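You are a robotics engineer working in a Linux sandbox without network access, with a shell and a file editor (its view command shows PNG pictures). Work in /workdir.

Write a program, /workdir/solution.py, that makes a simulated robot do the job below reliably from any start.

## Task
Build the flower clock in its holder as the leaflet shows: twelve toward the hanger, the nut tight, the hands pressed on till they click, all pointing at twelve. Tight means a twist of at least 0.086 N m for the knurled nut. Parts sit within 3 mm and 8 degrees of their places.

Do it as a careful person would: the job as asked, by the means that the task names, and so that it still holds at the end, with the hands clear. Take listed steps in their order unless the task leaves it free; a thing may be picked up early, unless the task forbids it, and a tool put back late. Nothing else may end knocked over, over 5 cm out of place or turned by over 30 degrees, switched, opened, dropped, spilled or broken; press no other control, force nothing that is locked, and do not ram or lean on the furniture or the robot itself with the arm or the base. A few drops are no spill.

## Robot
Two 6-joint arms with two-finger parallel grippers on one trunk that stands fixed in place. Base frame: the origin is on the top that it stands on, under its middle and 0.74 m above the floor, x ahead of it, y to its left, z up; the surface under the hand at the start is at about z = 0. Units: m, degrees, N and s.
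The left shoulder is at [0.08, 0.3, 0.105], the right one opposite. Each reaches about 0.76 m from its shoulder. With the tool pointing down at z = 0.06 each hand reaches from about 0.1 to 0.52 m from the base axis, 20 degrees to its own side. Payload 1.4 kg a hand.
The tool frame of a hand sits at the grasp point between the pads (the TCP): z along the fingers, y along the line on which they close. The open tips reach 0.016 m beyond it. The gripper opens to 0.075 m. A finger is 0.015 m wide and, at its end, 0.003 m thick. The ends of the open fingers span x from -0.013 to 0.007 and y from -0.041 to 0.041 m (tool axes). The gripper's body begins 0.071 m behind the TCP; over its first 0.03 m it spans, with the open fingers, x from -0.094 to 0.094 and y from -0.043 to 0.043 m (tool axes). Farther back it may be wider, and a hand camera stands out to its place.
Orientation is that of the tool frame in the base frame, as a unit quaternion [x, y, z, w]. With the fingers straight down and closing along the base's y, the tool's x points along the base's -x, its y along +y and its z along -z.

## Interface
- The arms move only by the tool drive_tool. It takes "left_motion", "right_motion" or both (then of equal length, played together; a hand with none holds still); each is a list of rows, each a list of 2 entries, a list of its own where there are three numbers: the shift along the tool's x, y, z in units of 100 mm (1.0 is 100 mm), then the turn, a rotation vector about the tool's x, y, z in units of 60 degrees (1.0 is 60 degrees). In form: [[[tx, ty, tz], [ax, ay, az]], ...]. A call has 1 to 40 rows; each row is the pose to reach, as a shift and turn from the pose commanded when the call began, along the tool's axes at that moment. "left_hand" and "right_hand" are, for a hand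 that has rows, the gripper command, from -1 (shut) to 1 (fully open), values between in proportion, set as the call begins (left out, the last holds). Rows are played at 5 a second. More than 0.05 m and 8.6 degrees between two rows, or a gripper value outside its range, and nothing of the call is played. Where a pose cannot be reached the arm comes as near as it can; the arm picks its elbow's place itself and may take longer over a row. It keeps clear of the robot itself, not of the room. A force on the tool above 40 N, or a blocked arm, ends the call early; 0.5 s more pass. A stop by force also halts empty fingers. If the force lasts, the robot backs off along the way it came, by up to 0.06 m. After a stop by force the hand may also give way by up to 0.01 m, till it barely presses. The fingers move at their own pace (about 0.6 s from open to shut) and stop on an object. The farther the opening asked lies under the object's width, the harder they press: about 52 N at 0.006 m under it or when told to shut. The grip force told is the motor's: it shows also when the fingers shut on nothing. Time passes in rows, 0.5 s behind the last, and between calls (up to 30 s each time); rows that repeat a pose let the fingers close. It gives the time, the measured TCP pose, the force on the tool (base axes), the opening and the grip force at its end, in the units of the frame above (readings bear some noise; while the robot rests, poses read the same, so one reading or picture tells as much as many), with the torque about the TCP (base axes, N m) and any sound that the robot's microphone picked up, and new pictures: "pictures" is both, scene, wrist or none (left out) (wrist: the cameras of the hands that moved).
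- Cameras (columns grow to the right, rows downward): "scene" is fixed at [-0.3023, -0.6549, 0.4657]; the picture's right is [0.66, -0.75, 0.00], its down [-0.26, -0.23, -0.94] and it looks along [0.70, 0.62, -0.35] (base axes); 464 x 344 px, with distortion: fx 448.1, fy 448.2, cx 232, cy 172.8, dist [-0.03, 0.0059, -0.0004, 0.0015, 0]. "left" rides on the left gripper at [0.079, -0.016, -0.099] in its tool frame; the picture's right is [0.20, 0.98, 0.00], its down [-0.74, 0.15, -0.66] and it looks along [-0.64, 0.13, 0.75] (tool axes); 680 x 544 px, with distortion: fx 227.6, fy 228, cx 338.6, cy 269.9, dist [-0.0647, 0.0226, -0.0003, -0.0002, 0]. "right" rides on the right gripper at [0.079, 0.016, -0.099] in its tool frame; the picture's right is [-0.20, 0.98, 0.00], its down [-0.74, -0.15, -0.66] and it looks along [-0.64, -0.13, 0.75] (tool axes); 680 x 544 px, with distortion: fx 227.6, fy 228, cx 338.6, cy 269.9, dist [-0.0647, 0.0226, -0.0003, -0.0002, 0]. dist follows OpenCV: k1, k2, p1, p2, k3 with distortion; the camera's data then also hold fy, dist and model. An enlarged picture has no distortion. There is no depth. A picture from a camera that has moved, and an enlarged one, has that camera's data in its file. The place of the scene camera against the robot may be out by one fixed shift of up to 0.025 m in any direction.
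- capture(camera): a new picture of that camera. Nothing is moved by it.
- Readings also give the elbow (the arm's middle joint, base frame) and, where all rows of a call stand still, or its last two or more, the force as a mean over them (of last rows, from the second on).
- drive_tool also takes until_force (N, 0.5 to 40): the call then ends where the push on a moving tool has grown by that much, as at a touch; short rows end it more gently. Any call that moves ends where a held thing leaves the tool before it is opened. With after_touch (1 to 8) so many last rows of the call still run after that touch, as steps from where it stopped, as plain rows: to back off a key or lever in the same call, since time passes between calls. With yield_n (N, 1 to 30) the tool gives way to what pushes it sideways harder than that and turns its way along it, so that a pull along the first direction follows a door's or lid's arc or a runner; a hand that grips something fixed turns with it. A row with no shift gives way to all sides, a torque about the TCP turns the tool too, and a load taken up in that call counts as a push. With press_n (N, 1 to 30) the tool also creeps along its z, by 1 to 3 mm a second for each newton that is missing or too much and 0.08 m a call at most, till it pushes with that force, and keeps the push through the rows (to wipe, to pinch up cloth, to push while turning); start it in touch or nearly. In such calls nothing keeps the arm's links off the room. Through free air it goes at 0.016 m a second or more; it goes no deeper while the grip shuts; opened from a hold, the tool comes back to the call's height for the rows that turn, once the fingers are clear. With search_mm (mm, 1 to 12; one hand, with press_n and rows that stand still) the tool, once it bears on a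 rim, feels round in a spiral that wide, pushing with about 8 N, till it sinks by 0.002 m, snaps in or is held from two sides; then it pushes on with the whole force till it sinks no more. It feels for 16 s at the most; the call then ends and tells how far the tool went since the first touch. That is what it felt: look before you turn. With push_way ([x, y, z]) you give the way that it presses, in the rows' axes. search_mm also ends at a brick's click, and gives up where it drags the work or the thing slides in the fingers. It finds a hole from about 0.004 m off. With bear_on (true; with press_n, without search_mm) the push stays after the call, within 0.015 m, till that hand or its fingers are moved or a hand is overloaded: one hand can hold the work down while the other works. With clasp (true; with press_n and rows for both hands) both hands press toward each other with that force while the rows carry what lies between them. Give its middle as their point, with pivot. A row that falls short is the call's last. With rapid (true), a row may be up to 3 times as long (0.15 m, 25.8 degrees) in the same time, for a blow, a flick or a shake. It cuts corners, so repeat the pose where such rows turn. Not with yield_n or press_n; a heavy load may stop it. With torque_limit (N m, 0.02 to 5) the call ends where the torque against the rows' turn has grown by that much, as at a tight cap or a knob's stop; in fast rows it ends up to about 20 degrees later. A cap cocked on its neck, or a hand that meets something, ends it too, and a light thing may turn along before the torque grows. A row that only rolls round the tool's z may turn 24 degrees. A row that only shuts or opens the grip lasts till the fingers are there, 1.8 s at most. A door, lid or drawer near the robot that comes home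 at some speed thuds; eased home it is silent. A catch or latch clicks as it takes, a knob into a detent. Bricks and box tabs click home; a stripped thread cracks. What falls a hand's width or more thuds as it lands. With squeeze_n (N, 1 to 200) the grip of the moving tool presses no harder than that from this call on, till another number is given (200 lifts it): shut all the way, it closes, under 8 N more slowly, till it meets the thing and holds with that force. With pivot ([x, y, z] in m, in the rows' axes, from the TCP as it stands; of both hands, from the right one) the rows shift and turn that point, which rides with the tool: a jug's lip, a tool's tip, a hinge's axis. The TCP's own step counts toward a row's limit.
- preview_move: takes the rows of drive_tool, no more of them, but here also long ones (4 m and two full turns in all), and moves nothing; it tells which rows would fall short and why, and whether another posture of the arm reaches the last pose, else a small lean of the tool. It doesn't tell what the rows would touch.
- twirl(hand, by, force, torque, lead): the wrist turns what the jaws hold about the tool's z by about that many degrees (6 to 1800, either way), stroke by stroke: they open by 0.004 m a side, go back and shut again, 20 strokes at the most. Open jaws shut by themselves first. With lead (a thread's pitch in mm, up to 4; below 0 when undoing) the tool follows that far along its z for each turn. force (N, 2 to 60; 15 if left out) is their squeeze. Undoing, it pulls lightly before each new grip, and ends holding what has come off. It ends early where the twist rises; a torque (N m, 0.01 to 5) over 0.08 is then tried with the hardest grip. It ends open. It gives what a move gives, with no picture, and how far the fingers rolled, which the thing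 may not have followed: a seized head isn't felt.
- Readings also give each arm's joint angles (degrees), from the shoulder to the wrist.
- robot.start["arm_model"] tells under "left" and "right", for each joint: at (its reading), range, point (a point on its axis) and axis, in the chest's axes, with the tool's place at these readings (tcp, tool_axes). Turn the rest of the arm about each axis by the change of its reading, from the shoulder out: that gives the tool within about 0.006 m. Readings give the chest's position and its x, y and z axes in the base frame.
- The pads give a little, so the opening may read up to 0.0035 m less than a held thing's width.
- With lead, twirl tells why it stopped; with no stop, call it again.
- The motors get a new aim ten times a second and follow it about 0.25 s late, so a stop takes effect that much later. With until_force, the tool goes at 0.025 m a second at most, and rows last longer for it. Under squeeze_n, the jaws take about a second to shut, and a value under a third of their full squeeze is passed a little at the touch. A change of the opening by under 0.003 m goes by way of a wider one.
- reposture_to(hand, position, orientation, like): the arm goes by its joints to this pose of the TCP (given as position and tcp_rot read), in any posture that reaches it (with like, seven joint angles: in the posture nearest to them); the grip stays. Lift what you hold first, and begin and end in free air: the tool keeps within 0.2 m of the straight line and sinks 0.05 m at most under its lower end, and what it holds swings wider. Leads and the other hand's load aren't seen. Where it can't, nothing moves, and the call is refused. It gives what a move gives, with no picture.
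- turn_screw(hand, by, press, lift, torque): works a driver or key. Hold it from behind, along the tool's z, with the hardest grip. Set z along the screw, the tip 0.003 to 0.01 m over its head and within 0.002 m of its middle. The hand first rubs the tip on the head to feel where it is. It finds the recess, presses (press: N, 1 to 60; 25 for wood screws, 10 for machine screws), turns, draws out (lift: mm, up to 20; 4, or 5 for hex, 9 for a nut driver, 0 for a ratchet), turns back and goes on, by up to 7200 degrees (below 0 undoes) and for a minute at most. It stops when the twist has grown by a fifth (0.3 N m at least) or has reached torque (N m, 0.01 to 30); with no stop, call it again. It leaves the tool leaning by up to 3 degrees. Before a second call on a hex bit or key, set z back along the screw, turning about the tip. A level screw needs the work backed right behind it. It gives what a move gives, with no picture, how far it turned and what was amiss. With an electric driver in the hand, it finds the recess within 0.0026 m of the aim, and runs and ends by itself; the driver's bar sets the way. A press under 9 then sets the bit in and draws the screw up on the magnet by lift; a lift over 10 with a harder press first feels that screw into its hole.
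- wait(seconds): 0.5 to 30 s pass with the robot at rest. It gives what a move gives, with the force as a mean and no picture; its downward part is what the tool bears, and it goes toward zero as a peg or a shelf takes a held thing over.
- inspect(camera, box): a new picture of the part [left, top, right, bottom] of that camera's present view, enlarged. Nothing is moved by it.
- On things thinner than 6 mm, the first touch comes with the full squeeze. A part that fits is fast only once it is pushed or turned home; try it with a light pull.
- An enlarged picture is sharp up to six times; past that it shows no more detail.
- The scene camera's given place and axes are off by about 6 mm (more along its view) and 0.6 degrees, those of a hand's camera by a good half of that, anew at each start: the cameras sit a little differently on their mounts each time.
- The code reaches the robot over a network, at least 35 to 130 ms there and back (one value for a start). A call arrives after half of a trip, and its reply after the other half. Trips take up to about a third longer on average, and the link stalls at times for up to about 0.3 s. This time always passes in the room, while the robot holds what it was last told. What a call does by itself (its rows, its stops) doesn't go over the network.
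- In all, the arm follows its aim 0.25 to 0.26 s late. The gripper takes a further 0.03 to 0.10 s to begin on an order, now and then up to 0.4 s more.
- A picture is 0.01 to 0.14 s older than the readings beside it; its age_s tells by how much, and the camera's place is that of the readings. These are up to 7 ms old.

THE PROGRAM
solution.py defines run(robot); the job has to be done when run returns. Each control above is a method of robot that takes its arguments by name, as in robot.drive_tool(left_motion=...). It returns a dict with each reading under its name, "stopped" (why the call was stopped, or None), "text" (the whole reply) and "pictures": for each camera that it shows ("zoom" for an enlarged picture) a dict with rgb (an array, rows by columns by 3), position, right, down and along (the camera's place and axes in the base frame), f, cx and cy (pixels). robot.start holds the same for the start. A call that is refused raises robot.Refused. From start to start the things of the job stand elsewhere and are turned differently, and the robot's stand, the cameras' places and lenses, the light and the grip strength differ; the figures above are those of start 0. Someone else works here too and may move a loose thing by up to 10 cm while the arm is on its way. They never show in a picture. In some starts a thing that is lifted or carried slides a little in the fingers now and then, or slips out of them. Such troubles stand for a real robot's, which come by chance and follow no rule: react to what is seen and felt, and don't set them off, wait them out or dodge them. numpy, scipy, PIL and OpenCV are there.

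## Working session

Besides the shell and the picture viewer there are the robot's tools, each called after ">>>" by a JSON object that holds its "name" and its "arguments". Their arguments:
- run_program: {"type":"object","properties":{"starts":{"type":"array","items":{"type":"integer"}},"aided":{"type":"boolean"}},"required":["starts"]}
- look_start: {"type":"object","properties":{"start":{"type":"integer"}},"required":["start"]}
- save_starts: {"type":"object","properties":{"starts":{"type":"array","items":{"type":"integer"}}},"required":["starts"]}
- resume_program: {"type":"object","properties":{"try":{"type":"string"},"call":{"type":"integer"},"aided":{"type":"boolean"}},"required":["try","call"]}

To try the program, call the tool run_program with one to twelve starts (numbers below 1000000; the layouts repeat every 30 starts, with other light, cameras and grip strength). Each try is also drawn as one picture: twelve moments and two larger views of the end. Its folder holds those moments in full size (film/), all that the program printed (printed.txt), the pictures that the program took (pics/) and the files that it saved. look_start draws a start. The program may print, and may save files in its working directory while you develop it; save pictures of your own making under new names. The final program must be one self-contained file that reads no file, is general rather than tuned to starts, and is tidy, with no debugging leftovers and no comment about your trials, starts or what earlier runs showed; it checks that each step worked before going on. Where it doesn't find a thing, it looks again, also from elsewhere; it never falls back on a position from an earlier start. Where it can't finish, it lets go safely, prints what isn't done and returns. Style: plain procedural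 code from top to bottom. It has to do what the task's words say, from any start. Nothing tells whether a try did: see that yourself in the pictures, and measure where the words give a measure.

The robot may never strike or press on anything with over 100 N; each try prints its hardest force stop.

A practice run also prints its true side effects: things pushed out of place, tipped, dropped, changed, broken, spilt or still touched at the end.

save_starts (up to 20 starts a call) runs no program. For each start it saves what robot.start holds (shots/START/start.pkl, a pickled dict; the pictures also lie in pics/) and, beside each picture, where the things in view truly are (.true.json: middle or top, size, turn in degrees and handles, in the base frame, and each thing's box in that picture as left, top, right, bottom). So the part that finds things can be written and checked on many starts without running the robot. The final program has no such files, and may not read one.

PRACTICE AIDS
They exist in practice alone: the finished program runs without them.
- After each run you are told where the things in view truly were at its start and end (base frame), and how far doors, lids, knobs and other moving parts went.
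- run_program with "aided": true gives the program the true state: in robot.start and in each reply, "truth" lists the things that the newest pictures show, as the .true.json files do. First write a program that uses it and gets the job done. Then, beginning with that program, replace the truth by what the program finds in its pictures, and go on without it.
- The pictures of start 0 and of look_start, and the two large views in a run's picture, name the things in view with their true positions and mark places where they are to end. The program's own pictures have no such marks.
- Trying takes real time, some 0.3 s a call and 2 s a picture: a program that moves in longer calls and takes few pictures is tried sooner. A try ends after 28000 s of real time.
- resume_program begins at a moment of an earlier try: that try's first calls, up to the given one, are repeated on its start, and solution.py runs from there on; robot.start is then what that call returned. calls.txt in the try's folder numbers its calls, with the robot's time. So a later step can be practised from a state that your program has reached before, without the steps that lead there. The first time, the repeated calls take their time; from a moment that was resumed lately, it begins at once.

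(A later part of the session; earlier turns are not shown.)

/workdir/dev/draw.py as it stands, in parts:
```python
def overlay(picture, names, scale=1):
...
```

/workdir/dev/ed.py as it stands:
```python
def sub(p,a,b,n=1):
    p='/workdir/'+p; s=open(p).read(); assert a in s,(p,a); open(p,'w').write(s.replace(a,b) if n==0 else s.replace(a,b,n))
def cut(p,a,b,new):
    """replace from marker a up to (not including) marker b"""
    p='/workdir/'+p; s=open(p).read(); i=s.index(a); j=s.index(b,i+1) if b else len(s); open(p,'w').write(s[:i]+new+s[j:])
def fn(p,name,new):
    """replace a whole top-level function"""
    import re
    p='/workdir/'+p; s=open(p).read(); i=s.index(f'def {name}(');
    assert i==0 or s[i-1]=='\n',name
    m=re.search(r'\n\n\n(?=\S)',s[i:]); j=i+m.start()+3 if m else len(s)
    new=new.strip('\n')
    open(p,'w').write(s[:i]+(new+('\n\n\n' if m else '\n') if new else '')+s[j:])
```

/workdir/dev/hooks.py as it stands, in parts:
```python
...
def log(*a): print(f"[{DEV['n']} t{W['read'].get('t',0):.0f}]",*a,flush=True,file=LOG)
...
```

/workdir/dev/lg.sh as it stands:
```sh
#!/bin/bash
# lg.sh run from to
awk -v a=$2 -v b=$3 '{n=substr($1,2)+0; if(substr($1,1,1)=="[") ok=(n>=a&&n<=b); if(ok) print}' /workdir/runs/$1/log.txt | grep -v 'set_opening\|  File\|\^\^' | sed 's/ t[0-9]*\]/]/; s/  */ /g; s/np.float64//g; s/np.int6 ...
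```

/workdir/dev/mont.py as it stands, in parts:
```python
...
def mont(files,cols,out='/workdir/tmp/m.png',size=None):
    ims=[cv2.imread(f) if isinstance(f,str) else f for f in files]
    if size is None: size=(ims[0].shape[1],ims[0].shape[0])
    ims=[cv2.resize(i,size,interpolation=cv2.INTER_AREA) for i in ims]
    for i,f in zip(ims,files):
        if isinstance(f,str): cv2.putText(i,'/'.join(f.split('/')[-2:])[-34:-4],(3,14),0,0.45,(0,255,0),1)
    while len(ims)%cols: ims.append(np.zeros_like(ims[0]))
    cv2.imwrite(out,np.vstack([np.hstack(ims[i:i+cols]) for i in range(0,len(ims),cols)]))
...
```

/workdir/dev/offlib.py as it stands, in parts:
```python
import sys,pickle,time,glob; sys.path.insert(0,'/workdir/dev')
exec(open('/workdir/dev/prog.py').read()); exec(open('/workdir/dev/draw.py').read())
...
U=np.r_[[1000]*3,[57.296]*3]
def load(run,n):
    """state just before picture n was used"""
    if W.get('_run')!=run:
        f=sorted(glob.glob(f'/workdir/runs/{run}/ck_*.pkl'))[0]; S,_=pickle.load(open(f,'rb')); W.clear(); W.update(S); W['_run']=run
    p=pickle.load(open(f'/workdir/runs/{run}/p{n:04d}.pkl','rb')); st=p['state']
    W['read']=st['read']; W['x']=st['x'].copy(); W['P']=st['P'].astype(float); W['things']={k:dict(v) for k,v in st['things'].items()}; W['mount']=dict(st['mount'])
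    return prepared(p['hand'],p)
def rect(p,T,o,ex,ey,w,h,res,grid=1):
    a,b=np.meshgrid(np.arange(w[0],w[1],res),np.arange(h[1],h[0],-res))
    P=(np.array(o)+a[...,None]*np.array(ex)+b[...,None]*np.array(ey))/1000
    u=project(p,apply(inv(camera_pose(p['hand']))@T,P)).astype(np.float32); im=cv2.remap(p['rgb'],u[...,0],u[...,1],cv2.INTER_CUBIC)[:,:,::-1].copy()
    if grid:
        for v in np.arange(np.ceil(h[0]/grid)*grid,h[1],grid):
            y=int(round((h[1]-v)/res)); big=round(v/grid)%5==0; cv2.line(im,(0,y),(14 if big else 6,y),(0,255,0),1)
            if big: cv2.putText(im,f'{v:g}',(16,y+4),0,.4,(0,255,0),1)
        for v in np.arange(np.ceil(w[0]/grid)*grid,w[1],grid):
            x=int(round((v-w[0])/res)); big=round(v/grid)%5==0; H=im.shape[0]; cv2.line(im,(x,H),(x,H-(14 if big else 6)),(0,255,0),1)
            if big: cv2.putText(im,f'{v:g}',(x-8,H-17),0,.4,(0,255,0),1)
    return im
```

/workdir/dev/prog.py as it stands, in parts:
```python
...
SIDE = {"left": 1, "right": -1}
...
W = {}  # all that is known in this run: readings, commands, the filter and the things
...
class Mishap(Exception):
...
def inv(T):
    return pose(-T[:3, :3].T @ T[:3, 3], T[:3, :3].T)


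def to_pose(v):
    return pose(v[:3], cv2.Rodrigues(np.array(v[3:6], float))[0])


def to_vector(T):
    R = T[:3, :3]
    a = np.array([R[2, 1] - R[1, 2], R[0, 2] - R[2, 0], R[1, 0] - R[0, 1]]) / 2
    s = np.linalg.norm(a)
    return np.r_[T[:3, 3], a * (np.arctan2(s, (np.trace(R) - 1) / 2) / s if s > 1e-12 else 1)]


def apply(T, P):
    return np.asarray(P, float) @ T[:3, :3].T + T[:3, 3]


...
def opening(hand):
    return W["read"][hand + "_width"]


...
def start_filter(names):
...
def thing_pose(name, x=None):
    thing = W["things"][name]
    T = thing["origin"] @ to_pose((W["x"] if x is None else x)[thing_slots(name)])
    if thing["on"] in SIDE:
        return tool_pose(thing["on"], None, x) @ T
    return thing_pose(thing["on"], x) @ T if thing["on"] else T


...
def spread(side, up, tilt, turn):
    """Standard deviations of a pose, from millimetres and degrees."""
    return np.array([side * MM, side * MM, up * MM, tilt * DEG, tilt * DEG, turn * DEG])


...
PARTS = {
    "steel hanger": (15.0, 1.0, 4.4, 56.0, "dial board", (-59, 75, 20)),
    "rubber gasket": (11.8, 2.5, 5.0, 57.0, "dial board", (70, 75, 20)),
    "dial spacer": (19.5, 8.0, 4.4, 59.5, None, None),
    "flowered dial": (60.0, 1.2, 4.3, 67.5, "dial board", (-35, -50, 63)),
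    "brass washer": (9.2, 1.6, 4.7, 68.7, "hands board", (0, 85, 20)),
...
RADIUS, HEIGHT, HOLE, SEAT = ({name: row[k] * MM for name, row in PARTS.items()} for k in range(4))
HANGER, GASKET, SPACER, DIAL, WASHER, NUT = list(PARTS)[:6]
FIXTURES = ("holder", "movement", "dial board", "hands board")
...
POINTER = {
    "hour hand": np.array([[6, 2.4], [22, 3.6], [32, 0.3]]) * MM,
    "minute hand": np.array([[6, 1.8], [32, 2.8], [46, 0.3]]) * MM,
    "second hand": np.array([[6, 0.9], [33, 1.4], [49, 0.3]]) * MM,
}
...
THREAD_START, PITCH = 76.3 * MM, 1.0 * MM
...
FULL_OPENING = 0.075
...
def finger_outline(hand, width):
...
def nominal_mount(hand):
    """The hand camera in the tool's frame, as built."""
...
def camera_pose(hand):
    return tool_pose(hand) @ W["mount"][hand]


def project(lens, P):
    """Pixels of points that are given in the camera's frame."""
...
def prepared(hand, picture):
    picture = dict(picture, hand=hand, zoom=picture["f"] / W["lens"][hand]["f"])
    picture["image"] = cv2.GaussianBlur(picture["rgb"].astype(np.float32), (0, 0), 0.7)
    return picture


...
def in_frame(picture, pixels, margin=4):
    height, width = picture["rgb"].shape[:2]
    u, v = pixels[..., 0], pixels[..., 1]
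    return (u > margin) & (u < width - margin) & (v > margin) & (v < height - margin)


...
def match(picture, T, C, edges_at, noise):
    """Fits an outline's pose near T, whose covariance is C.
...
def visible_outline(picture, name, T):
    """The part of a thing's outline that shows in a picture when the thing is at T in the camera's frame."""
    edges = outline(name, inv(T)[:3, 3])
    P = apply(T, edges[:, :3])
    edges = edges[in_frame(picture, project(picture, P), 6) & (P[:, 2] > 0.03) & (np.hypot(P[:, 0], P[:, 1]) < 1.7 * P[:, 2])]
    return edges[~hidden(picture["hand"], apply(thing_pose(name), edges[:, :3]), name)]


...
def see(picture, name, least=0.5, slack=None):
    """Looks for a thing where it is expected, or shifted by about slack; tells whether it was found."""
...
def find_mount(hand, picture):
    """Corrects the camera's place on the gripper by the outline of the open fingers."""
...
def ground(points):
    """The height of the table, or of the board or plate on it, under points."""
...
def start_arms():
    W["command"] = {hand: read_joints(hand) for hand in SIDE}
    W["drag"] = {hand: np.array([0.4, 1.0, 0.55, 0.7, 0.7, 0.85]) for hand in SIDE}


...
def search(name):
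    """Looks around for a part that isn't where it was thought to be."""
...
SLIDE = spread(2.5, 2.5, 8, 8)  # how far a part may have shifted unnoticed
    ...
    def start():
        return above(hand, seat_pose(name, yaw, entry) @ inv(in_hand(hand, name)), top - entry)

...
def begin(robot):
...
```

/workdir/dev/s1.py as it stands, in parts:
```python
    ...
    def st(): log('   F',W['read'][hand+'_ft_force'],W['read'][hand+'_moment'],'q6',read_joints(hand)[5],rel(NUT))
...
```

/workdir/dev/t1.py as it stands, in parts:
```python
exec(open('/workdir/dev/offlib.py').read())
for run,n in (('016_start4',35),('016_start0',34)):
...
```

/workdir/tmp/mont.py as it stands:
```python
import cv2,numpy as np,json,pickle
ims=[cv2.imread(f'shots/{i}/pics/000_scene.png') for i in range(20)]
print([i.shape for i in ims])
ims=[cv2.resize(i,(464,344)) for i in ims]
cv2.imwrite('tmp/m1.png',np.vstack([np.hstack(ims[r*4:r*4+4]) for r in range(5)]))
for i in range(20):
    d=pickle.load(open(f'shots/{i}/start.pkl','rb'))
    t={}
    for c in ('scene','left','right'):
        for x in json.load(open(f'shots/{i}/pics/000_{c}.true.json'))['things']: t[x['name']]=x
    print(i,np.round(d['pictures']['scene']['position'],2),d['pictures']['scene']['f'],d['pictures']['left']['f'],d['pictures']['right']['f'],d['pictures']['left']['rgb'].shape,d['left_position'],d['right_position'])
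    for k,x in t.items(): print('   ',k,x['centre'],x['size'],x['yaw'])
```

```bash
cd /workdir && cat dev/draw.py dev/mont.py; ls runs | tail -30; ls runs/016_* 2>/dev/null | head -20; du -sh runs; df -h . | tail -1
```

```text
def overlay(picture, names, scale=1):
    im=cv2.resize(np.ascontiguousarray(picture['rgb'][:,:,::-1]),None,fx=scale,fy=scale,interpolation=cv2.INTER_CUBIC)
    h=picture['hand']
    for name in names:
        if name=='fingers':
            e=finger_outline(h,opening(h)); T=inv(W['mount'][h])
        else:
            if name not in W['things']: continue
            T=inv(camera_pose(h))@thing_pose(name); e=visible_outline(picture,name,T)
        if not len(e): continue
        for u in project(picture,apply(T,e[:,:3])):
            u=((u+.5)*scale-.5)
            if np.abs(u).max()<5000: cv2.circle(im,(int(u[0]*8),int(u[1]*8)),8,(0,255,0) if name not in('movement','fingers') else (255,0,255),-1,cv2.LINE_AA,3)
    return im
import sys,cv2,numpy as np
def mont(files,cols,out='/workdir/tmp/m.png',size=None):
    ims=[cv2.imread(f) if isinstance(f,str) else f for f in files]
    if size is None: size=(ims[0].shape[1],ims[0].shape[0])
    ims=[cv2.resize(i,size,interpolation=cv2.INTER_AREA) for i in ims]
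    for i,f in zip(ims,files):
        if isinstance(f,str): cv2.putText(i,'/'.join(f.split('/')[-2:])[-34:-4],(3,14),0,0.45,(0,255,0),1)
    while len(ims)%cols: ims.append(np.zeros_like(ims[0]))
    cv2.imwrite(out,np.vstack([np.hstack(ims[i:i+cols]) for i in range(0,len(ims),cols)]))
if __name__=='__main__':
    a=sys.argv[1].split(':'); cols=int(a[0]); size=None
    if len(a)>1: size=(int(a[1]),int(int(a[1])*0.8))
    mont(sys.argv[2:],cols,size=size)
002_start1
003_start8
004_start0
005_start0
006_start0
007_start0
007_start10
007_start2
007_start3
008_start0
008_start2
008_start3
008_start4
009_start0
009_start2
010_start0
011_start0
012_start0
013_start0
014_start0
015_start0
016_start0
016_start1
016_start14
016_start2
016_start3
016_start4
016_start5
016_start9
runs/016_start0:
calls.txt
film
film.png
log.txt
p0000.pkl
p0004.pkl
p0008.pkl
p0012.pkl
p0016.pkl
p0023.pkl
p0024.pkl
p0026.pkl
p0027.pkl
p0029.pkl
p0034.pkl
p0036.pkl
p0040.pkl
p0041.pkl
p0043.pkl
1.9G	runs
/dev/vda        252G  3.4G   78G   5% /
```

View /workdir/start0/pics/000_scene.png

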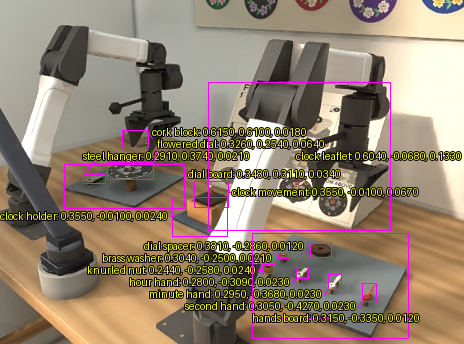

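```bash
cd /workdir && python3 - <<'E'
import sys; sys.path.insert(0,'/workdir/dev')
from ed import *
fn('dev/offlib.py','load','''
def load(run,n):
    """state just before picture n was used"""
    if W.get('_run')!=run:
        W.clear(); W['_run']=run; W['lens']={}
        for f in sorted(glob.glob(f'/workdir/runs/{run}/p*.pkl')):
            p=pickle.load(open(f,'rb'))
            if abs(p['zoom']-1)<1e-6: W['lens'][p['hand']]=p
            if len(W['lens'])==2: break
        W['read']=p['state']['read']; W['heard']=''; W['on pegs']=set(); W['last place']={}
        start_filter([*FIXTURES,*PARTS]); start_arms()
    p=pickle.load(open(f'/workdir/runs/{run}/p{n:04d}.pkl','rb')); st=p['state']
    W['read']=st['read']; W['x']=st['x'].copy(); W['P']=st['P'].astype(float); W['things']={k:dict(v) for k,v in st['things'].items()}; W['mount']=dict(st['mount'])
    return prepared(p['hand'],p)
def pics(run): return [int(f[-8:-4]) for f in sorted(glob.glob(f'/workdir/runs/{run}/p*.pkl'))]
''') if False else None
s=open('dev/offlib.py').read()
i=s.index('def load'); j=s.index('def rect')
s=s[:i]+'''def load(run,n):
    """state just before picture n was used"""
    if W.get('_run')!=run:
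        W.clear(); W['_run']=run; W['lens']={}
        for f in sorted(glob.glob(f'/workdir/runs/{run}/p*.pkl')):
            p=pickle.load(open(f,'rb'))
            if abs(p['zoom']-1)<1e-6: W['lens'][p['hand']]=p
            if len(W['lens'])==2: break
        W['read']=p['state']['read']; W['heard']=''; W['on pegs']=set(); W['last place']={}
        start_filter([*FIXTURES,*PARTS]); start_arms()
    p=pickle.load(open(f'/workdir/runs/{run}/p{n:04d}.pkl','rb')); st=p['state']
    W['read']=st['read']; W['x']=st['x'].copy(); W['P']=st['P'].astype(float); W['things']={k:dict(v) for k,v in st['things'].items()}; W['mount']=dict(st['mount'])
    return prepared(p['hand'],p)
def pics(run): return [int(f[-8:-4]) for f in sorted(glob.glob(f'/workdir/runs/{run}/p*.pkl'))]
'''+s[j:]
open('dev/offlib.py','w').write(s)
E
dev/lg.sh 016_start1 0 400 170 | grep -v "^\[[0-9]*\] study\|travel" | head -150
```

```text
[4] pic 4 l x1.0 dB+99
[4] find_fixture dial board -> True 
[4] find_fixture holder -> False 
[4] find_spacer -> False 
[8] pic 8 r x1.0 dial-0 hB+70
[8] find_fixture hands board -> True 
[8] find_fixture holder -> True 
[8] find_spacer -> True 
[15] pic 12 l x1.0 H+61 M+89 dB+70 dial+90
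[16] pic 16 r x1.0 H+87 M+82 dB+95 hB+77 dial+69
[16] choose_top_grip hanger -> ((1.1356459707599365), 'left', 0, 10) 
[24] pic 23 l x1.0 H-34 M+70 dB+60 hB+74 dial+70 hang+91
[24] pic 24 l x4.1 hang+96
[25] move L -> miss[-0.19 -0.34 -0.46] rot[0.25 0.04 0.05] 
[27] pic 26 l x1.0 H-52 dB+80 hB-40 dial+63 hang+82
[27] pic 27 l x3.6 hang+72/89
[28] move L -> miss[-0.37 0.96 -1.32] rot[ 0.02 0.05 -0.08] 
[29] pic 29 l x3.5 hang+72/88
[30] trim L -> True miss[ 0.12 -0.23 0.23] 
[33] pic 33 l x3.5 hang+85
[34] move L -> miss[-1.93 -1.17 -2.21] rot[0.45 0.36 0.08] hang xyz[-60.55 429.86 38.96] yaw-26.5 tilt0.5 inhand[ 4.58 0.29 15.94] w29.0
[35] pic 35 l x3.5 hang+81/82/81
[40] pic 39 l x1.0 H+96 M+80 dB+87 hB+67 dial-0
[40] pic 40 l x5.1 M+100 hang+68/78/84
[43] pic 42 l x1.0 H+94 M+67 dB+87 hB+68 dial-0
[43] pic 43 l x5.0 M+93 hang+84/84/86
[49] trim L -> True miss[0.17 0.34 0.31] hang xyz[ 0.17 0.34 105.58] yaw0.3 tilt3.5 inhand[ 4.39 0.29 15.9 ] w29.0
[53] sink L -> True dz-1.3 lag[-0.12 1.23 -0.4 0.24 0.1 0.06] hang xyz[-1.15 0.45 82.2 ] yaw0.1 tilt0.7 inhand[ 4.39 0.29 15.9 ] w29.0
[55] pic 54 l x1.0 H+95 M-23 dB+82 hB+62 dial-0
[55] pic 55 l x4.6 M+68 hang+89
[63] trim L -> False miss[-0.47 -0.1 -0.14] hang xyz[-0.47 -0.1 82.04] yaw0.5 tilt0.8 inhand[ 4.64 0.26 15.78] w29.0
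[65] sink L -> True dz-0.2 lag[ 0.03 1.2 -0.23 0.04 0.04 0.1 ] hang xyz[-1.07 0.82 76.76] yaw0.4 tilt1.6 inhand[ 4.64 0.26 15.78] w29.0
[66] pic 66 l x4.4 M+79 hang+92
[67] move L -> miss[-1. 0.17 -0.59] rot[0.04 0.15 0.11] hang xyz[-1.04 0.18 60.41] yaw-0.1 tilt0.2 inhand[ 4.64 0.27 15.9 ] w29.0
[68] pic 68 l x4.1 M+80 hang+86
[75] sink L -> False dz0.8 lag[ 0.03 1.77 -0.02 -0.01 0.09 0.01] hang xyz[-1.84 0.43 58.26] yaw-0.1 tilt0.4 inhand[ 4.63 0.28 15.89] w29.0
[78] move L -> miss[-0.49 -0.01 1.12] rot[ 0.13 -0.12 0.1 ] 
[80] pic 79 l x1.0 H+96 M+58 dB+95 hB+66 dial-0 hang+100
[80] pic 80 l x4.3 M+88 hang+100
[80] let_go L hanger -> True xyz[-0.07 0.38 56.97] yaw0.5 tilt0.6 
[80] STEP hanger True xyz[-0.07 0.38 56.97] yaw0.5 tilt0.6
[80] TRUTH hanger: c[374. -10. 57.] z[0.056, 0.057] yaw-89.0 tilt0 
[80] choose_top_grip gasket -> ((1.1990336641000756), 'left', (30), 10) 
[88] pic 87 l x1.0 dB+99 dial-0 gask+64
[88] pic 88 l x5.7 gask+93
[89] move L -> miss[-1.41 0.66 -1.46] rot[-0.11 0.19 0.24] 
[91] pic 90 l x1.0 dB+100 dial-0 gask+88
[91] pic 91 l x5.1 gask+73/93
[92] move L -> miss[-1.2 -0.73 -1.04] rot[-0.11 0.39 -0.4 ] 
[93] pic 93 l x5.0 gask+91
[102] trim L -> True miss[-0.54 0.13 0.04] 
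[105] pic 105 l x5.0 gask+91
[106] move L -> miss[-0.99 -0.35 -2.24] rot[ 0.11 0.47 -0. ] gask xyz[ 59.82 371.21 38.44] yaw-26.5 tilt1.5 inhand[-0.92 0.4 16.93] w22.8
[107] pic 107 l x5.0 gask+82/82/82
[113] pic 112 l x1.0 H+81 M+87 hB+75 dial-0
[113] pic 113 l x5.1 M+92 gask+80/80/80
[121] trim L -> True miss[-0.35 0.15 -0.36] gask xyz[ -0.35 0.16 104.43] yaw-80.0 tilt3.5 inhand[-0.94 0.46 16.9 ] w22.8
[126] sink L -> True dz-0.4 lag[-0.04 1.37 -0.31 0.16 0.04 0.1 ] gask xyz[-0.96 0.79 83.08] yaw-80.1 tilt1.3 inhand[-0.94 0.46 16.9 ] w22.8
[128] pic 127 l x1.0 H+70 M+89 hB+72 dial-0
[128] pic 128 l x4.7 M+75 gask+83/83/85
[131] trim L -> True miss[-0.04 -0.09 -1.2 ] gask xyz[-0.04 -0.09 81.95] yaw-80.0 tilt1.5 inhand[-0.91 0.45 16.87] w22.8
[136] sink L -> True dz-4.5 lag[-0.03 1. 0.02 0.04 0.19 0.04] gask xyz[-0.7 -0.28 72.54] yaw-80.1 tilt1.6 inhand[-0.91 0.45 16.87] w22.8
[137] pic 137 l x4.5 M+91 gask+100
[138] move L -> miss[ 0.77 0.99 -1.35] rot[-0.52 0.16 0.13] gask xyz[ 0.87 1.11 60.64] yaw-80.0 tilt0.6 inhand[-0.91 0.48 16.88] w22.8
[139] pic 139 l x4.2 M+94 gask+97
[146] sink L -> False dz0.6 lag[-0.07 1.88 -0.2 0.17 -0.07 -0.06] gask xyz[-0.87 0. 58.6 ] yaw-80.1 tilt0.7 inhand[-0.88 0.49 16.89] w22.8
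[149] move L -> miss[-1.76 0.02 0.88] rot[0.07 0.1 0.2 ] 
[151] pic 150 l x1.0 H+69 M+89 hB+73 dial-0 gask+78
[151] pic 151 l x5.9 M+91 gask+19/100
[151] let_go L gasket -> True xyz[ 0.6 -0.15 58.05] yaw-80.1 tilt0.5 
[151] STEP gasket True xyz[ 0.6 -0.15 58.05] yaw-80.1 tilt0.5
[151] TRUTH gasket: c[356. -10. 58.] z[0.057, 0.06] yaw-168.0 tilt0 
[151] choose_top_grip spacer -> ((0.898717672002981), 'right', (0), 25) 
[159] pic 158 r x1.0 hB+100 dial-0 spac+88
[159] pic 159 r x4.5 spac+70/68/86
[160] move R -> miss[-1.28 0.14 -1.25] rot[0.05 0.58 0.06] 
[162] pic 161 r x1.0 hB+97 dial-0 spac+70
[162] pic 162 r x4.2 spac+80/82/73
[163] move R -> miss[-0.06 0.26 1.6 ] rot[ 0.08 0.02 -0.05] 
[164] pic 164 r x4.1 spac+82/84/68
[167] trim R -> True miss[-0.11 -0.16 0.19] 
[170] pic 170 r x4.1 spac+60/74/70
[171] move R -> miss[-2.4 -0.55 -4.75] rot[ 0.11 0.91 -0.14] spac xyz[ 111.78 -244.81 25.19] yaw-0.7 tilt0.7 inhand[ 1.94 0.57 19.91] w37.4
[172] pic 172 r x4.1 spac+73/80/71
[180] pic 179 r x1.0 H+87 M+96 dB+91 dial+56
[180] pic 180 r x4.8 M+94 spac+53/71/80
[183] pic 182 r x1.0 H+93 M+76 dB+84 hB+74 dial+65
[183] pic 183 r x4.9 M+94 spac+89
[183] trim R -> True miss[ 0.29 -0.2 0. ] spac xyz[ 0.29 -0.21 104.62] yaw40.3 tilt3.1 inhand[ 0.74 0.55 21.86] w37.4
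[189] sink R -> True dz-4.0 lag[ 0.01 0.78 -0.45 0.44 0.11 0.03] spac xyz[-0.37 -1.03 79.51] yaw40.3 tilt0.3 inhand[ 0.74 0.55 21.86] w37.4
[191] pic 190 r x1.0 H+83 M+89 dB+87 hB+67 dial-51
[191] pic 191 r x4.7 M+100 spac+62/72/77
[199] trim R -> False miss[-0.07 0.53 0.59] spac xyz[-0.06 0.53 81.22] yaw40.5 tilt1.6 inhand[ 0.57 0.33 21.39] w37.4
[201] sink R -> True dz-2.8 lag[-0.03 0.71 -0.11 -0.01 -0.05 -0.02] spac xyz[-0.75 -0.21 74.17] yaw40.5 tilt1.1 inhand[ 0.57 0.33 21.39] w37.4
[202] pic 202 r x4.6 M+89 spac+84/86
[203] move R -> miss[-0.87 -0.52 -1.99] rot[0.21 0.06 0.15] spac xyz[-0.85 -0.58 62.5 ] yaw39.8 tilt0.1 inhand[ 0.6 0.34 21.35] w37.4
[204] pic 204 r x4.5 M+100 spac+74/77/90
[208] sink R -> True dz0.4 lag[-0.04 1.48 0.09 -0.04 -0.04 0.18] spac xyz[-2.16 -0.78 60.39] yaw40.0 tilt1.2 inhand[ 1.35 0.36 20.28] w37.4
[211] move R -> miss[-0.84 -1.04 -4.64] rot[-0.02 0.74 -0.07] 
[213] pic 212 r x1.0 H+93 M+93 dB+77 hB+57 dial+62 spac+62
[213] pic 213 r x4.7 M+98 spac+49/72/91
[213] let_go R spacer -> False xyz[-1.77 -0.4 61.85] yaw40.0 tilt0.8 
[213] STEP spacer False xyz[-1.77 -0.4 61.85] yaw40.0 tilt0.8
[213] TRUTH spacer: c[354. -9. 64.] z[0.06, 0.068] yaw3.0 tilt0 
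[213] choose_top_grip spacer -> ((1.1998514887698402), 'left', (-90), 10) 
[224] pic 223 l x1.0 H+78 M-44 hB+74 dial-0 spac-27
[224] pic 224 l x5.2 spac+52/88
[225] move L -> miss[-1.2 1.02 -4.11] rot[-0.15 0.72 0.12] 
[227] pic 226 l x1.0 H+70 M+83 hB+72 dial-0 spac+69
[227] pic 227 l x4.3 spac+62/79/85
[228] move L -> miss[ 0.36 -0.39 -1.15] rot[ 0.04 0.05 -0.04] 
[229] pic 229 l x4.1 spac+38/85
[234] trim L -> True miss[-0.47 -0.21 -0.22] 
[237] pic 237 l x4.2 spac+83/85
[238] move L -> miss[-0.32 -0.16 0.49] rot[-0.06 -0.12 -0.1 ] spac xyz[ -3.24 0.27 103.78] yaw40.1 tilt0.9 inhand[-0.2 0.16 19.54] w39.1
[239] pic 239 l x4.2 spac+76/76/76
[244] pic 243 l x1.0 H+69 M+65 hB+73 dial-0
[244] pic 244 l x5.1 M+100 spac+72/73/73
[251] trim L -> True miss[ 0.46 0.04 -0.55] spac xyz[ 0.46 0.03 102.7 ] yaw39.8 tilt3.1 inhand[-0.3 0.15 19.54] w39.1
[258] sink L -> True dz-4.0 lag[-0.06 1.11 -0.2 0.16 0.1 0.07] spac xyz[-0.24 0.22 79.54] yaw39.7 tilt0.1 inhand[-0.3 0.15 19.54] w39.1
[260] pic 259 l x1.0 H+75 hB+73 dial-0
[260] pic 260 l x4.7 spac+92
[261] trim L -> True miss[0.05 0.16 0.18] spac xyz[ 0.06 0.16 79.93] yaw39.9 tilt0.3 inhand[-0.28 0.14 19.52] w39.1
[263] sink L -> True dz-2.8 lag[ 0.08 0.85 -0.25 0.18 0.07 0.04] spac xyz[ 0.04 0.87 74.25] yaw39.9 tilt0.8 inhand[-0.28 0.14 19.52] w39.1
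[264] pic 264 l x4.6 M+89 spac+91
[265] move L -> miss[-1.05 0.76 -2.15] rot[0.01 0.67 0.01] spac xyz[-1.18 0.95 62.3 ] yaw40.0 tilt0.7 inhand[-0.27 0.13 19.51] w39.1
[266] pic 266 l x4.4 M+95 spac+90
[267] sink L -> True dz0.2 lag[ 0.01 1.1 -0.25 0.18 -0.06 0.02] spac xyz[-1.29 1.89 60.22] yaw40.0 tilt0.8 inhand[-0.25 0.13 19.48] w39.1
[270] move L -> miss[-0.63 -0.21 0.89] rot[ 0. -0.02 0. ] 
[272] pic 271 l x1.0 H+68 M-49 hB+72 dial-0 spac+68
[272] pic 272 l x5.1 M+86 spac+70/81/91
[272] let_go L spacer -> False xyz[-1.03 1.24 62.65] yaw40.1 tilt1.1 
[272] STEP spacer False xyz[-1.03 1.24 62.65] yaw40.1 tilt1.1
[272] TRUTH spacer: c[355. -9. 64.] z[0.06, 0.068] yaw4.0 tilt0 
[272] choose_top_grip spacer -> ((1.1998352384352062), 'left', (-90), 10) 
[277] pic 276 l x1.0 H+66 M-51 hB+71 dial-0 spac-47
[277] pic 277 l x5.2 spac+82/90
[278] move L -> miss[-1.36 -0.11 -3.64] rot[-0.15 0.63 0.25] 
[280] pic 279 l x1.0 H+69 M+78 hB+72 dial-0 spac-33
[280] pic 280 l x4.3 spac+75/85
[281] move L -> miss[-0.34 0.14 -3.29] rot[-0.17 0.34 -0.19] 
[282] pic 282 l x4.1 spac+56/92
[285] trim L -> True miss[0.28 0.22 0.41] 
[288] pic 288 l x4.2 spac+84/91
[289] CALL drive_tool stopped in row 12 (left hand): the held thing L the tool; the commanded pose is now the measured one ['stopped in row 12 (left hand): the held thing
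[290] MISHAP the spacer slipped out of the fingers
[290] TRUTH spacer: c[355. -10. 64.] z[0.06, 0.068] yaw0.0 tilt0 
Traceback (most recent call last):
```

```bash
cd /workdir && rm -f tmp/m.png; python3 dev/mont.py 2:680 runs/016_start1/v0164.jpg runs/016_start1/v0213.jpg runs/016_start1/v0272.jpg runs/016_start1/v0288.jpg
```

```text
(no output)
```

View /workdir/tmp/m.png

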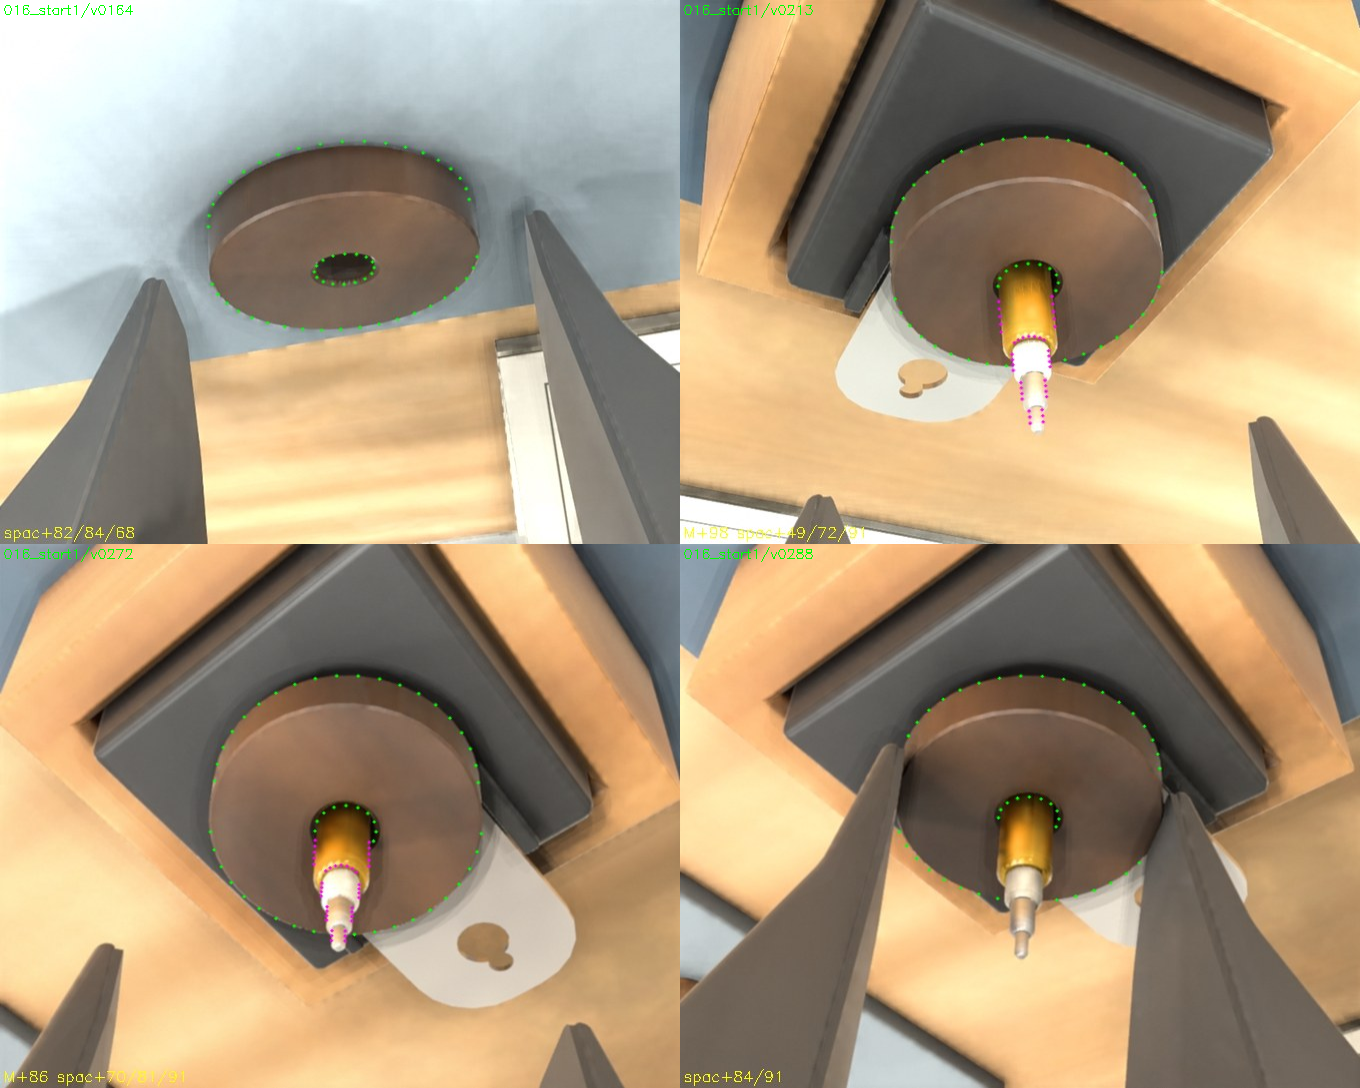

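```bash
cd /workdir && cat > dev/calib.py <<'E'
exec(open('/workdir/dev/offlib.py').read())
import re,os,collections
res=collections.defaultdict(list)
runs=sys.argv[1:] 
for run in runs:
    lines=open(f'/workdir/runs/{run}/log.txt').read().splitlines()
    prev=None
    for l in lines:
        m=re.search(r'pic (\d+) (\w) x([\d.]+) (.*)',l)
        if not m: continue
        n=int(m[1]); z=float(m[3])
        if z>1.5 and prev==n-1 and os.path.exists(f'/workdir/runs/{run}/p{n:04d}.pkl'):
            p=load(run,n); h=p['hand']
            for name in PARTS:
                if name not in W['things'] or name==DIAL: continue
                on=W['things'][name]['on']
                if on in SIDE: continue
                short=name.split()[0 if name in POINTER else 1][:4]
                if short+'+' not in m[4]: continue
                if on=='movement': see(p,'movement')
                T0=thing_pose(name)
                zt={'movement':SEAT[name] if name!=NUT else THREAD_START,None:None}.get(on,0.020)
                if zt is None: zt=ground(T0[None,:3,3])[0]
                base=thing_pose(on)[2,3] if on else 0
                Tc=inv(camera_pose(h))@T0
                C=np.diag(spread(3,3,2,3)**2); T=Tc
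                for _ in range(2):
                    ch,info,share=match(p,T,C if _==0 else np.diag(spread(1.5,1.5,2,2)**2),lambda at:visible_outline(p,name,at),0.8); T=T@to_pose(ch)
                Tw=camera_pose(h)@T; eye=camera_pose(h)[:3,3]
                scale=(eye[2]-zt-base)/(eye[2]-Tw[2,3])
                if share>0.75: res[name,on].append((scale-1)*100)
        prev=n if z<1.5 else None
for k,v in res.items(): print(k,len(v),f'median {np.median(v):.2f}% sd {np.std(v):.2f}',np.round(v,1)[:14])
E
time python3 dev/calib.py $(ls runs | grep '^01[2-6]')
```

```text
('brass washer', 'hands board') 3 median 0.80% sd 0.38 [0.8 1.  0.1]
('brass washer', 'movement') 1 median 0.72% sd 0.00 [0.7]
('knurled nut', 'hands board') 6 median 1.19% sd 0.08 [1.3 1.1 1.3 1.2 1.1 1.2]
('knurled nut', 'movement') 34 median -2.96% sd 2.40 [ 1.9  1.   1.   2.3  1.7  1.3  0.3  0.1  0.7 -4.2  0.1 -1.  -0.2 -2.4]
('hour hand', 'hands board') 2 median -0.65% sd 0.09 [-0.7 -0.6]
('hour hand', 'movement') 1 median -0.03% sd 0.00 [-0.]
('minute hand', 'hands board') 2 median -1.16% sd 0.28 [-0.9 -1.4]
('minute hand', 'movement') 1 median 1.52% sd 0.00 [1.5]
('second hand', 'hands board') 3 median 0.10% sd 0.21 [ 0.3  0.1 -0.3]
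('second hand', 'movement') 1 median 0.58% sd 0.00 [0.6]
('steel hanger', 'dial board') 20 median 1.24% sd 0.37 [0.9 1.1 1.4 1.2 1.7 2.  0.9 1.  1.4 1.5 0.6 1.2 1.3 2. ]
('steel hanger', 'movement') 5 median 1.31% sd 0.11 [1.5 1.3 1.3 1.3 1.5]
('rubber gasket', 'dial board') 10 median 1.49% sd 0.50 [1.2 1.4 1.5 1.6 1.1 0.9 1.6 0.7 2.5 2.1]
('rubber gasket', 'movement') 8 median 1.43% sd 0.29 [1.6 1.2 1.8 1.1 1.9 1.2 1.3 1.8]
('dial spacer', None) 5 median 1.19% sd 0.71 [1.2 0.4 0.2 1.6 2.1]
('dial spacer', 'movement') 26 median 2.58% sd 0.27 [2.2 2.3 2.2 2.3 2.5 2.6 2.3 2.5 3.  2.3 2.5 2.9 2.3 2.5]
real	0m48.728s
user	0m51.437s
sys	0m1.893s
```

```bash
cd /workdir && dev/lg.sh 016_start4 16 60 170 | grep -v "^\[[0-9]*\] study\|travel"; python3 - <<'E'
import json,glob
seen={}
for f in glob.glob('/workdir/shots/*/pics/*.true.json')+glob.glob('/workdir/shots/*/*.true.json'):
    d=json.load(open(f)); d=d if isinstance(d,list) else d.get('things',d)
    for t in d: seen.setdefault(t['name'],set()).add(tuple(t['size']))
for k,v in seen.items(): print(k,sorted(v)[:3])
E
```

```text
[16] pic 16 r x1.0 H+84 M+68 dB-50 hB-53 dial-0
[16] choose_top_grip hanger -> ((1.1466447702006635), 'left', 0, 10) 
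[24] pic 23 l x1.0 dB-52 dial+79 hang+79
[24] pic 24 l x4.0 hang+89
[25] move L -> miss[-0.49 -0.16 -1.55] rot[-0.21 0.02 0.05] 
[27] pic 26 l x1.0 dB+85 dial+86 hang+76
[27] pic 27 l x3.6 hang+63/90
[28] move L -> miss[ 0.13 0.39 -0.43] rot[-0.06 0.02 0.16] 
[29] pic 29 l x3.6 hang+90
[32] trim L -> True miss[0.29 0.11 0.35] 
[35] pic 35 l x3.6 hang+85
[37] move L -> miss[-1.39 0.11 -1.33] rot[-0. 0.02 0. ] 
[37] MISHAP the fingers missed the hanger
[37] TRUTH hanger: c[328. 301. 21.] z[0.02, 0.021] yaw-83.0 tilt0 
[37] choose_top_grip hanger -> ((1.146967542001482), 'left', 0, 10) 
[42] pic 41 l x1.0 dB+95 dial+74 hang+92
[42] pic 42 l x4.1 hang+90
[43] move L -> miss[-1.17 0.27 -1.3 ] rot[-0.07 0.3 0.08] 
[45] pic 44 l x1.0 dB+97 dial+87 hang+93
[45] pic 45 l x3.6 hang+53/90
[46] move L -> miss[-0.43 -0.01 0.55] rot[ 0.12 0.33 -0.1 ] 
[47] pic 47 l x3.6 hang+57/89
[51] trim L -> True miss[-0.31 0.07 -0.43] 
[54] pic 54 l x3.6 hang+91
[56] move L -> miss[-0.99 -0.18 -1.05] rot[-0.03 0.14 -0.11] 
[56] MISHAP the fingers missed the hanger
[56] TRUTH hanger: c[328. 301. 21.] z[0.02, 0.021] yaw-83.0 tilt0 
[56] choose_top_grip hanger -> ((1.1470696868902122), 'left', 0, 10) 
steel hanger [(0.03, 0.066, 0.001)]
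rubber gasket [(0.024, 0.023, 0.002)]
dial spacer [(0.04, 0.038, 0.008)]
flowered dial [(0.12, 0.12, 0.001)]
brass washer [(0.019, 0.018, 0.002)]
knurled nut [(0.019, 0.018, 0.008)]
hour hand [(0.012, 0.039, 0.005)]
minute hand [(0.012, 0.053, 0.005)]
second hand [(0.012, 0.056, 0.006)]
hands board [(0.24, 0.22, 0.024)]
dial board [(0.24, 0.22, 0.067)]
clock movement [(0.056, 0.056, 0.054)]
clock holder [(0.13, 0.13, 0.048)]
clock leaflet [(0.42, 0.193, 0.265)]
cd spindle [(0.132, 0.132, 0.085)]
disc board [(0.26, 0.32, 0.028)]
cork block [(0.11, 0.06, 0.035)]
```

```bash
cd /workdir && cat > dev/off2.py <<'E'
exec(open('/workdir/dev/offlib.py').read())
ims=[]
for run,n in (('016_start4',29),('016_start4',35),('016_start1',29),('016_start1',33)):
    p=load(run,n); see(p,HANGER,slack=SLIDE); ims.append(overlay(p,[HANGER,'fingers']))
    print(run,(inv(nominal_mount(p['hand']))@W['mount'][p['hand']])[:3,3]*1000,opening(p['hand']))
mont(ims,2)
E
rm -f tmp/m.png; python3 dev/off2.py
```

```text
016_start4 [-0.85 -1.23 -2.79] 0.0437
016_start4 [-0.85 -1.23 -2.79] 0.0002
016_start1 [-2.66 -1.26 -0.75] 0.044
016_start1 [-2.66 -1.26 -0.75] 0.029
```

View /workdir/tmp/m.png

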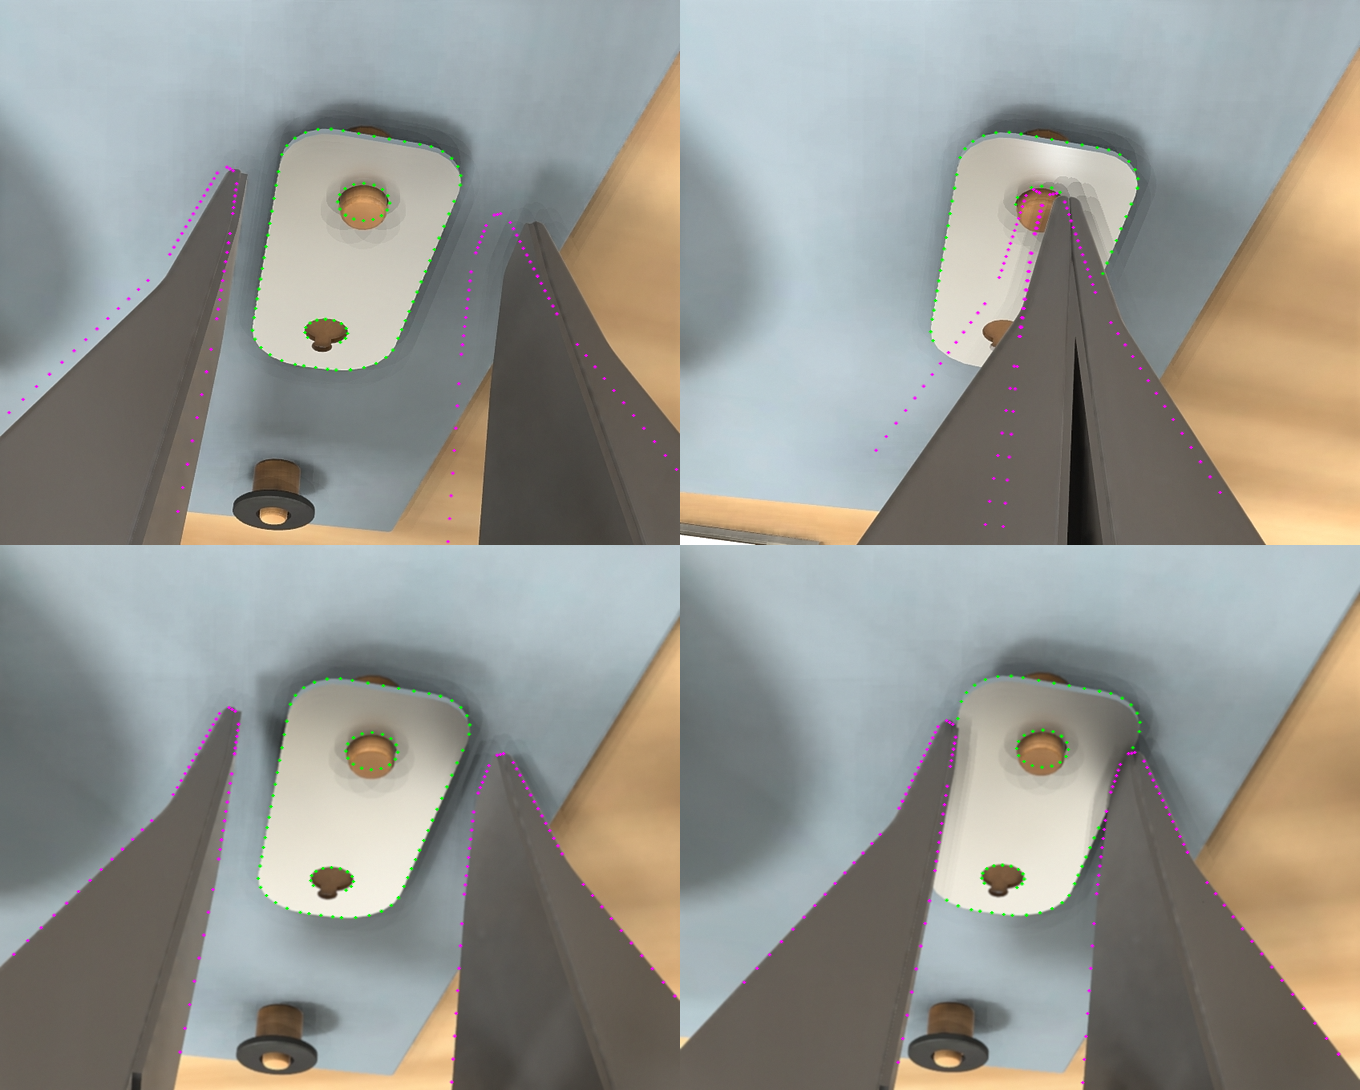

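```bash
cd /workdir && cat > dev/off2.py <<'E'
exec(open('/workdir/dev/offlib.py').read())
class R: pass
ims=[]
for s in range(20):
    r=R(); r.start=pickle.load(open(f'/workdir/shots/{s}/start.pkl','rb')); begin(r)
    out=[]
    for h in SIDE:
        p=prepared(h,W['lens'][h])
        edges = finger_outline(h, FULL_OPENING); T = inv(W["mount"][h])
        edges = edges[in_frame(p, project(p, apply(T, edges[:, :3])), 12)]
        ch,info,share=match(p,T,W['mount_doubt'][h],lambda at:edges,0.6)
        find_mount(h,p)
        v=to_vector(inv(nominal_mount(h))@W['mount'][h])*U
        out.append(f'{h[0]} {share:.2f} {v}')
        if s==4: ims.append(overlay(p,['fingers']))
    print(s,*out)
mont(ims,2)
E
rm -f tmp/m.png; python3 dev/off2.py
```

```text
0 l 1.00 [ 1.51  0.37 -3.13 -0.17  0.16  0.24] r 0.95 [ 0.63 -1.97 -1.46 -0.2   0.06 -0.24]
1 l 1.00 [-2.7  -1.39 -0.79  0.09  0.02  0.31] r 0.90 [-1.01 -1.88  1.44  0.28  0.1   0.28]
2 l 1.00 [-2.28  1.15 -8.03  0.03  0.05 -0.01] r 1.00 [-3.66  0.55  5.03 -0.01 -0.21  0.1 ]
3 l 0.98 [-1.67 -0.28  2.27  0.11  0.09  0.07] r 0.98 [ 0.75  2.38 -0.91 -0.19  0.04  0.05]
4 l 0.61 [-0.85 -1.23 -2.79 -0.27  0.12  0.23] r 1.00 [-0.27 -1.51  0.94  0.2   0.1   0.31]
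5 l 0.89 [-2.44 -3.24  0.03 -0.11 -0.09  0.08] r 0.99 [ 0.41  1.54 -6.56  0.08 -0.02 -0.11]
6 l 0.97 [-1.87  0.25  3.31 -0.04  0.02  0.09] r 0.93 [-3.91 -3.88 -1.92  0.09 -0.15  0.16]
7 l 1.00 [-0.19  1.56  1.66 -0.08 -0.01 -0.36] r 0.98 [ 1.62 -1.46 -1.85  0.02  0.04 -0.1 ]
8 l 1.00 [-0.21 -1.11  2.44  0.23  0.03 -0.23] r 0.99 [-2.09  1.18  0.97  0.11 -0.13  0.02]
9 l 0.95 [ 0.62  0.59 -5.19 -0.12  0.06  0.29] r 0.99 [ 0.64  0.92  3.44  0.23  0.02 -0.53]
10 l 0.99 [ 1.84 -1.15  3.53  0.05  0.15  0.06] r 0.99 [-2.18  0.59  4.68 -0.18 -0.02  0.04]
11 l 0.99 [-0.07 -2.37 -5.66 -0.01  0.08  0.2 ] r 0.98 [ 1.09  2.07  0.52 -0.02  0.09 -0.14]
12 l 0.97 [ 1.93  4.09 -0.75 -0.07  0.19  0.11] r 0.99 [ 0.11 -0.59  0.93  0.17  0.11  0.31]
13 l 1.00 [ 1.95 -2.12  0.45 -0.07 -0.02 -0.17] r 0.99 [-3.45 -2.82  5.9   0.16 -0.19 -0.37]
14 l 1.00 [-0.74  0.41 -6.78 -0.15  0.18  0.16] r 0.96 [ 2.66 -0.21  1.35 -0.06  0.08 -0.07]
15 l 1.00 [-2.35 -0.27  1.57 -0.13 -0.07  0.01] r 0.97 [ 1.01 -0.11 -1.04 -0.32 -0.01 -0.06]
16 l 0.99 [ 0.5  -3.74 -0.48  0.15  0.03 -0.12] r 0.95 [-3.48  2.61  0.9  -0.16  0.07  0.07]
17 l 1.00 [ 5.22  0.36 -3.12  0.04  0.03  0.  ] r 0.97 [-0.68  2.24 -4.22 -0.08  0.08 -0.03]
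18 l 0.96 [ 1.02  1.96  4.02 -0.02  0.18  0.38] r 0.99 [ 1.88 -2.08 -6.07  0.03 -0.04 -0.12]
19 l 1.00 [ 3.17 -0.15 -3.58 -0.07  0.3   0.12] r 0.99 [-1.01  2.09 -2.49 -0.17 -0.09 -0.07]
```

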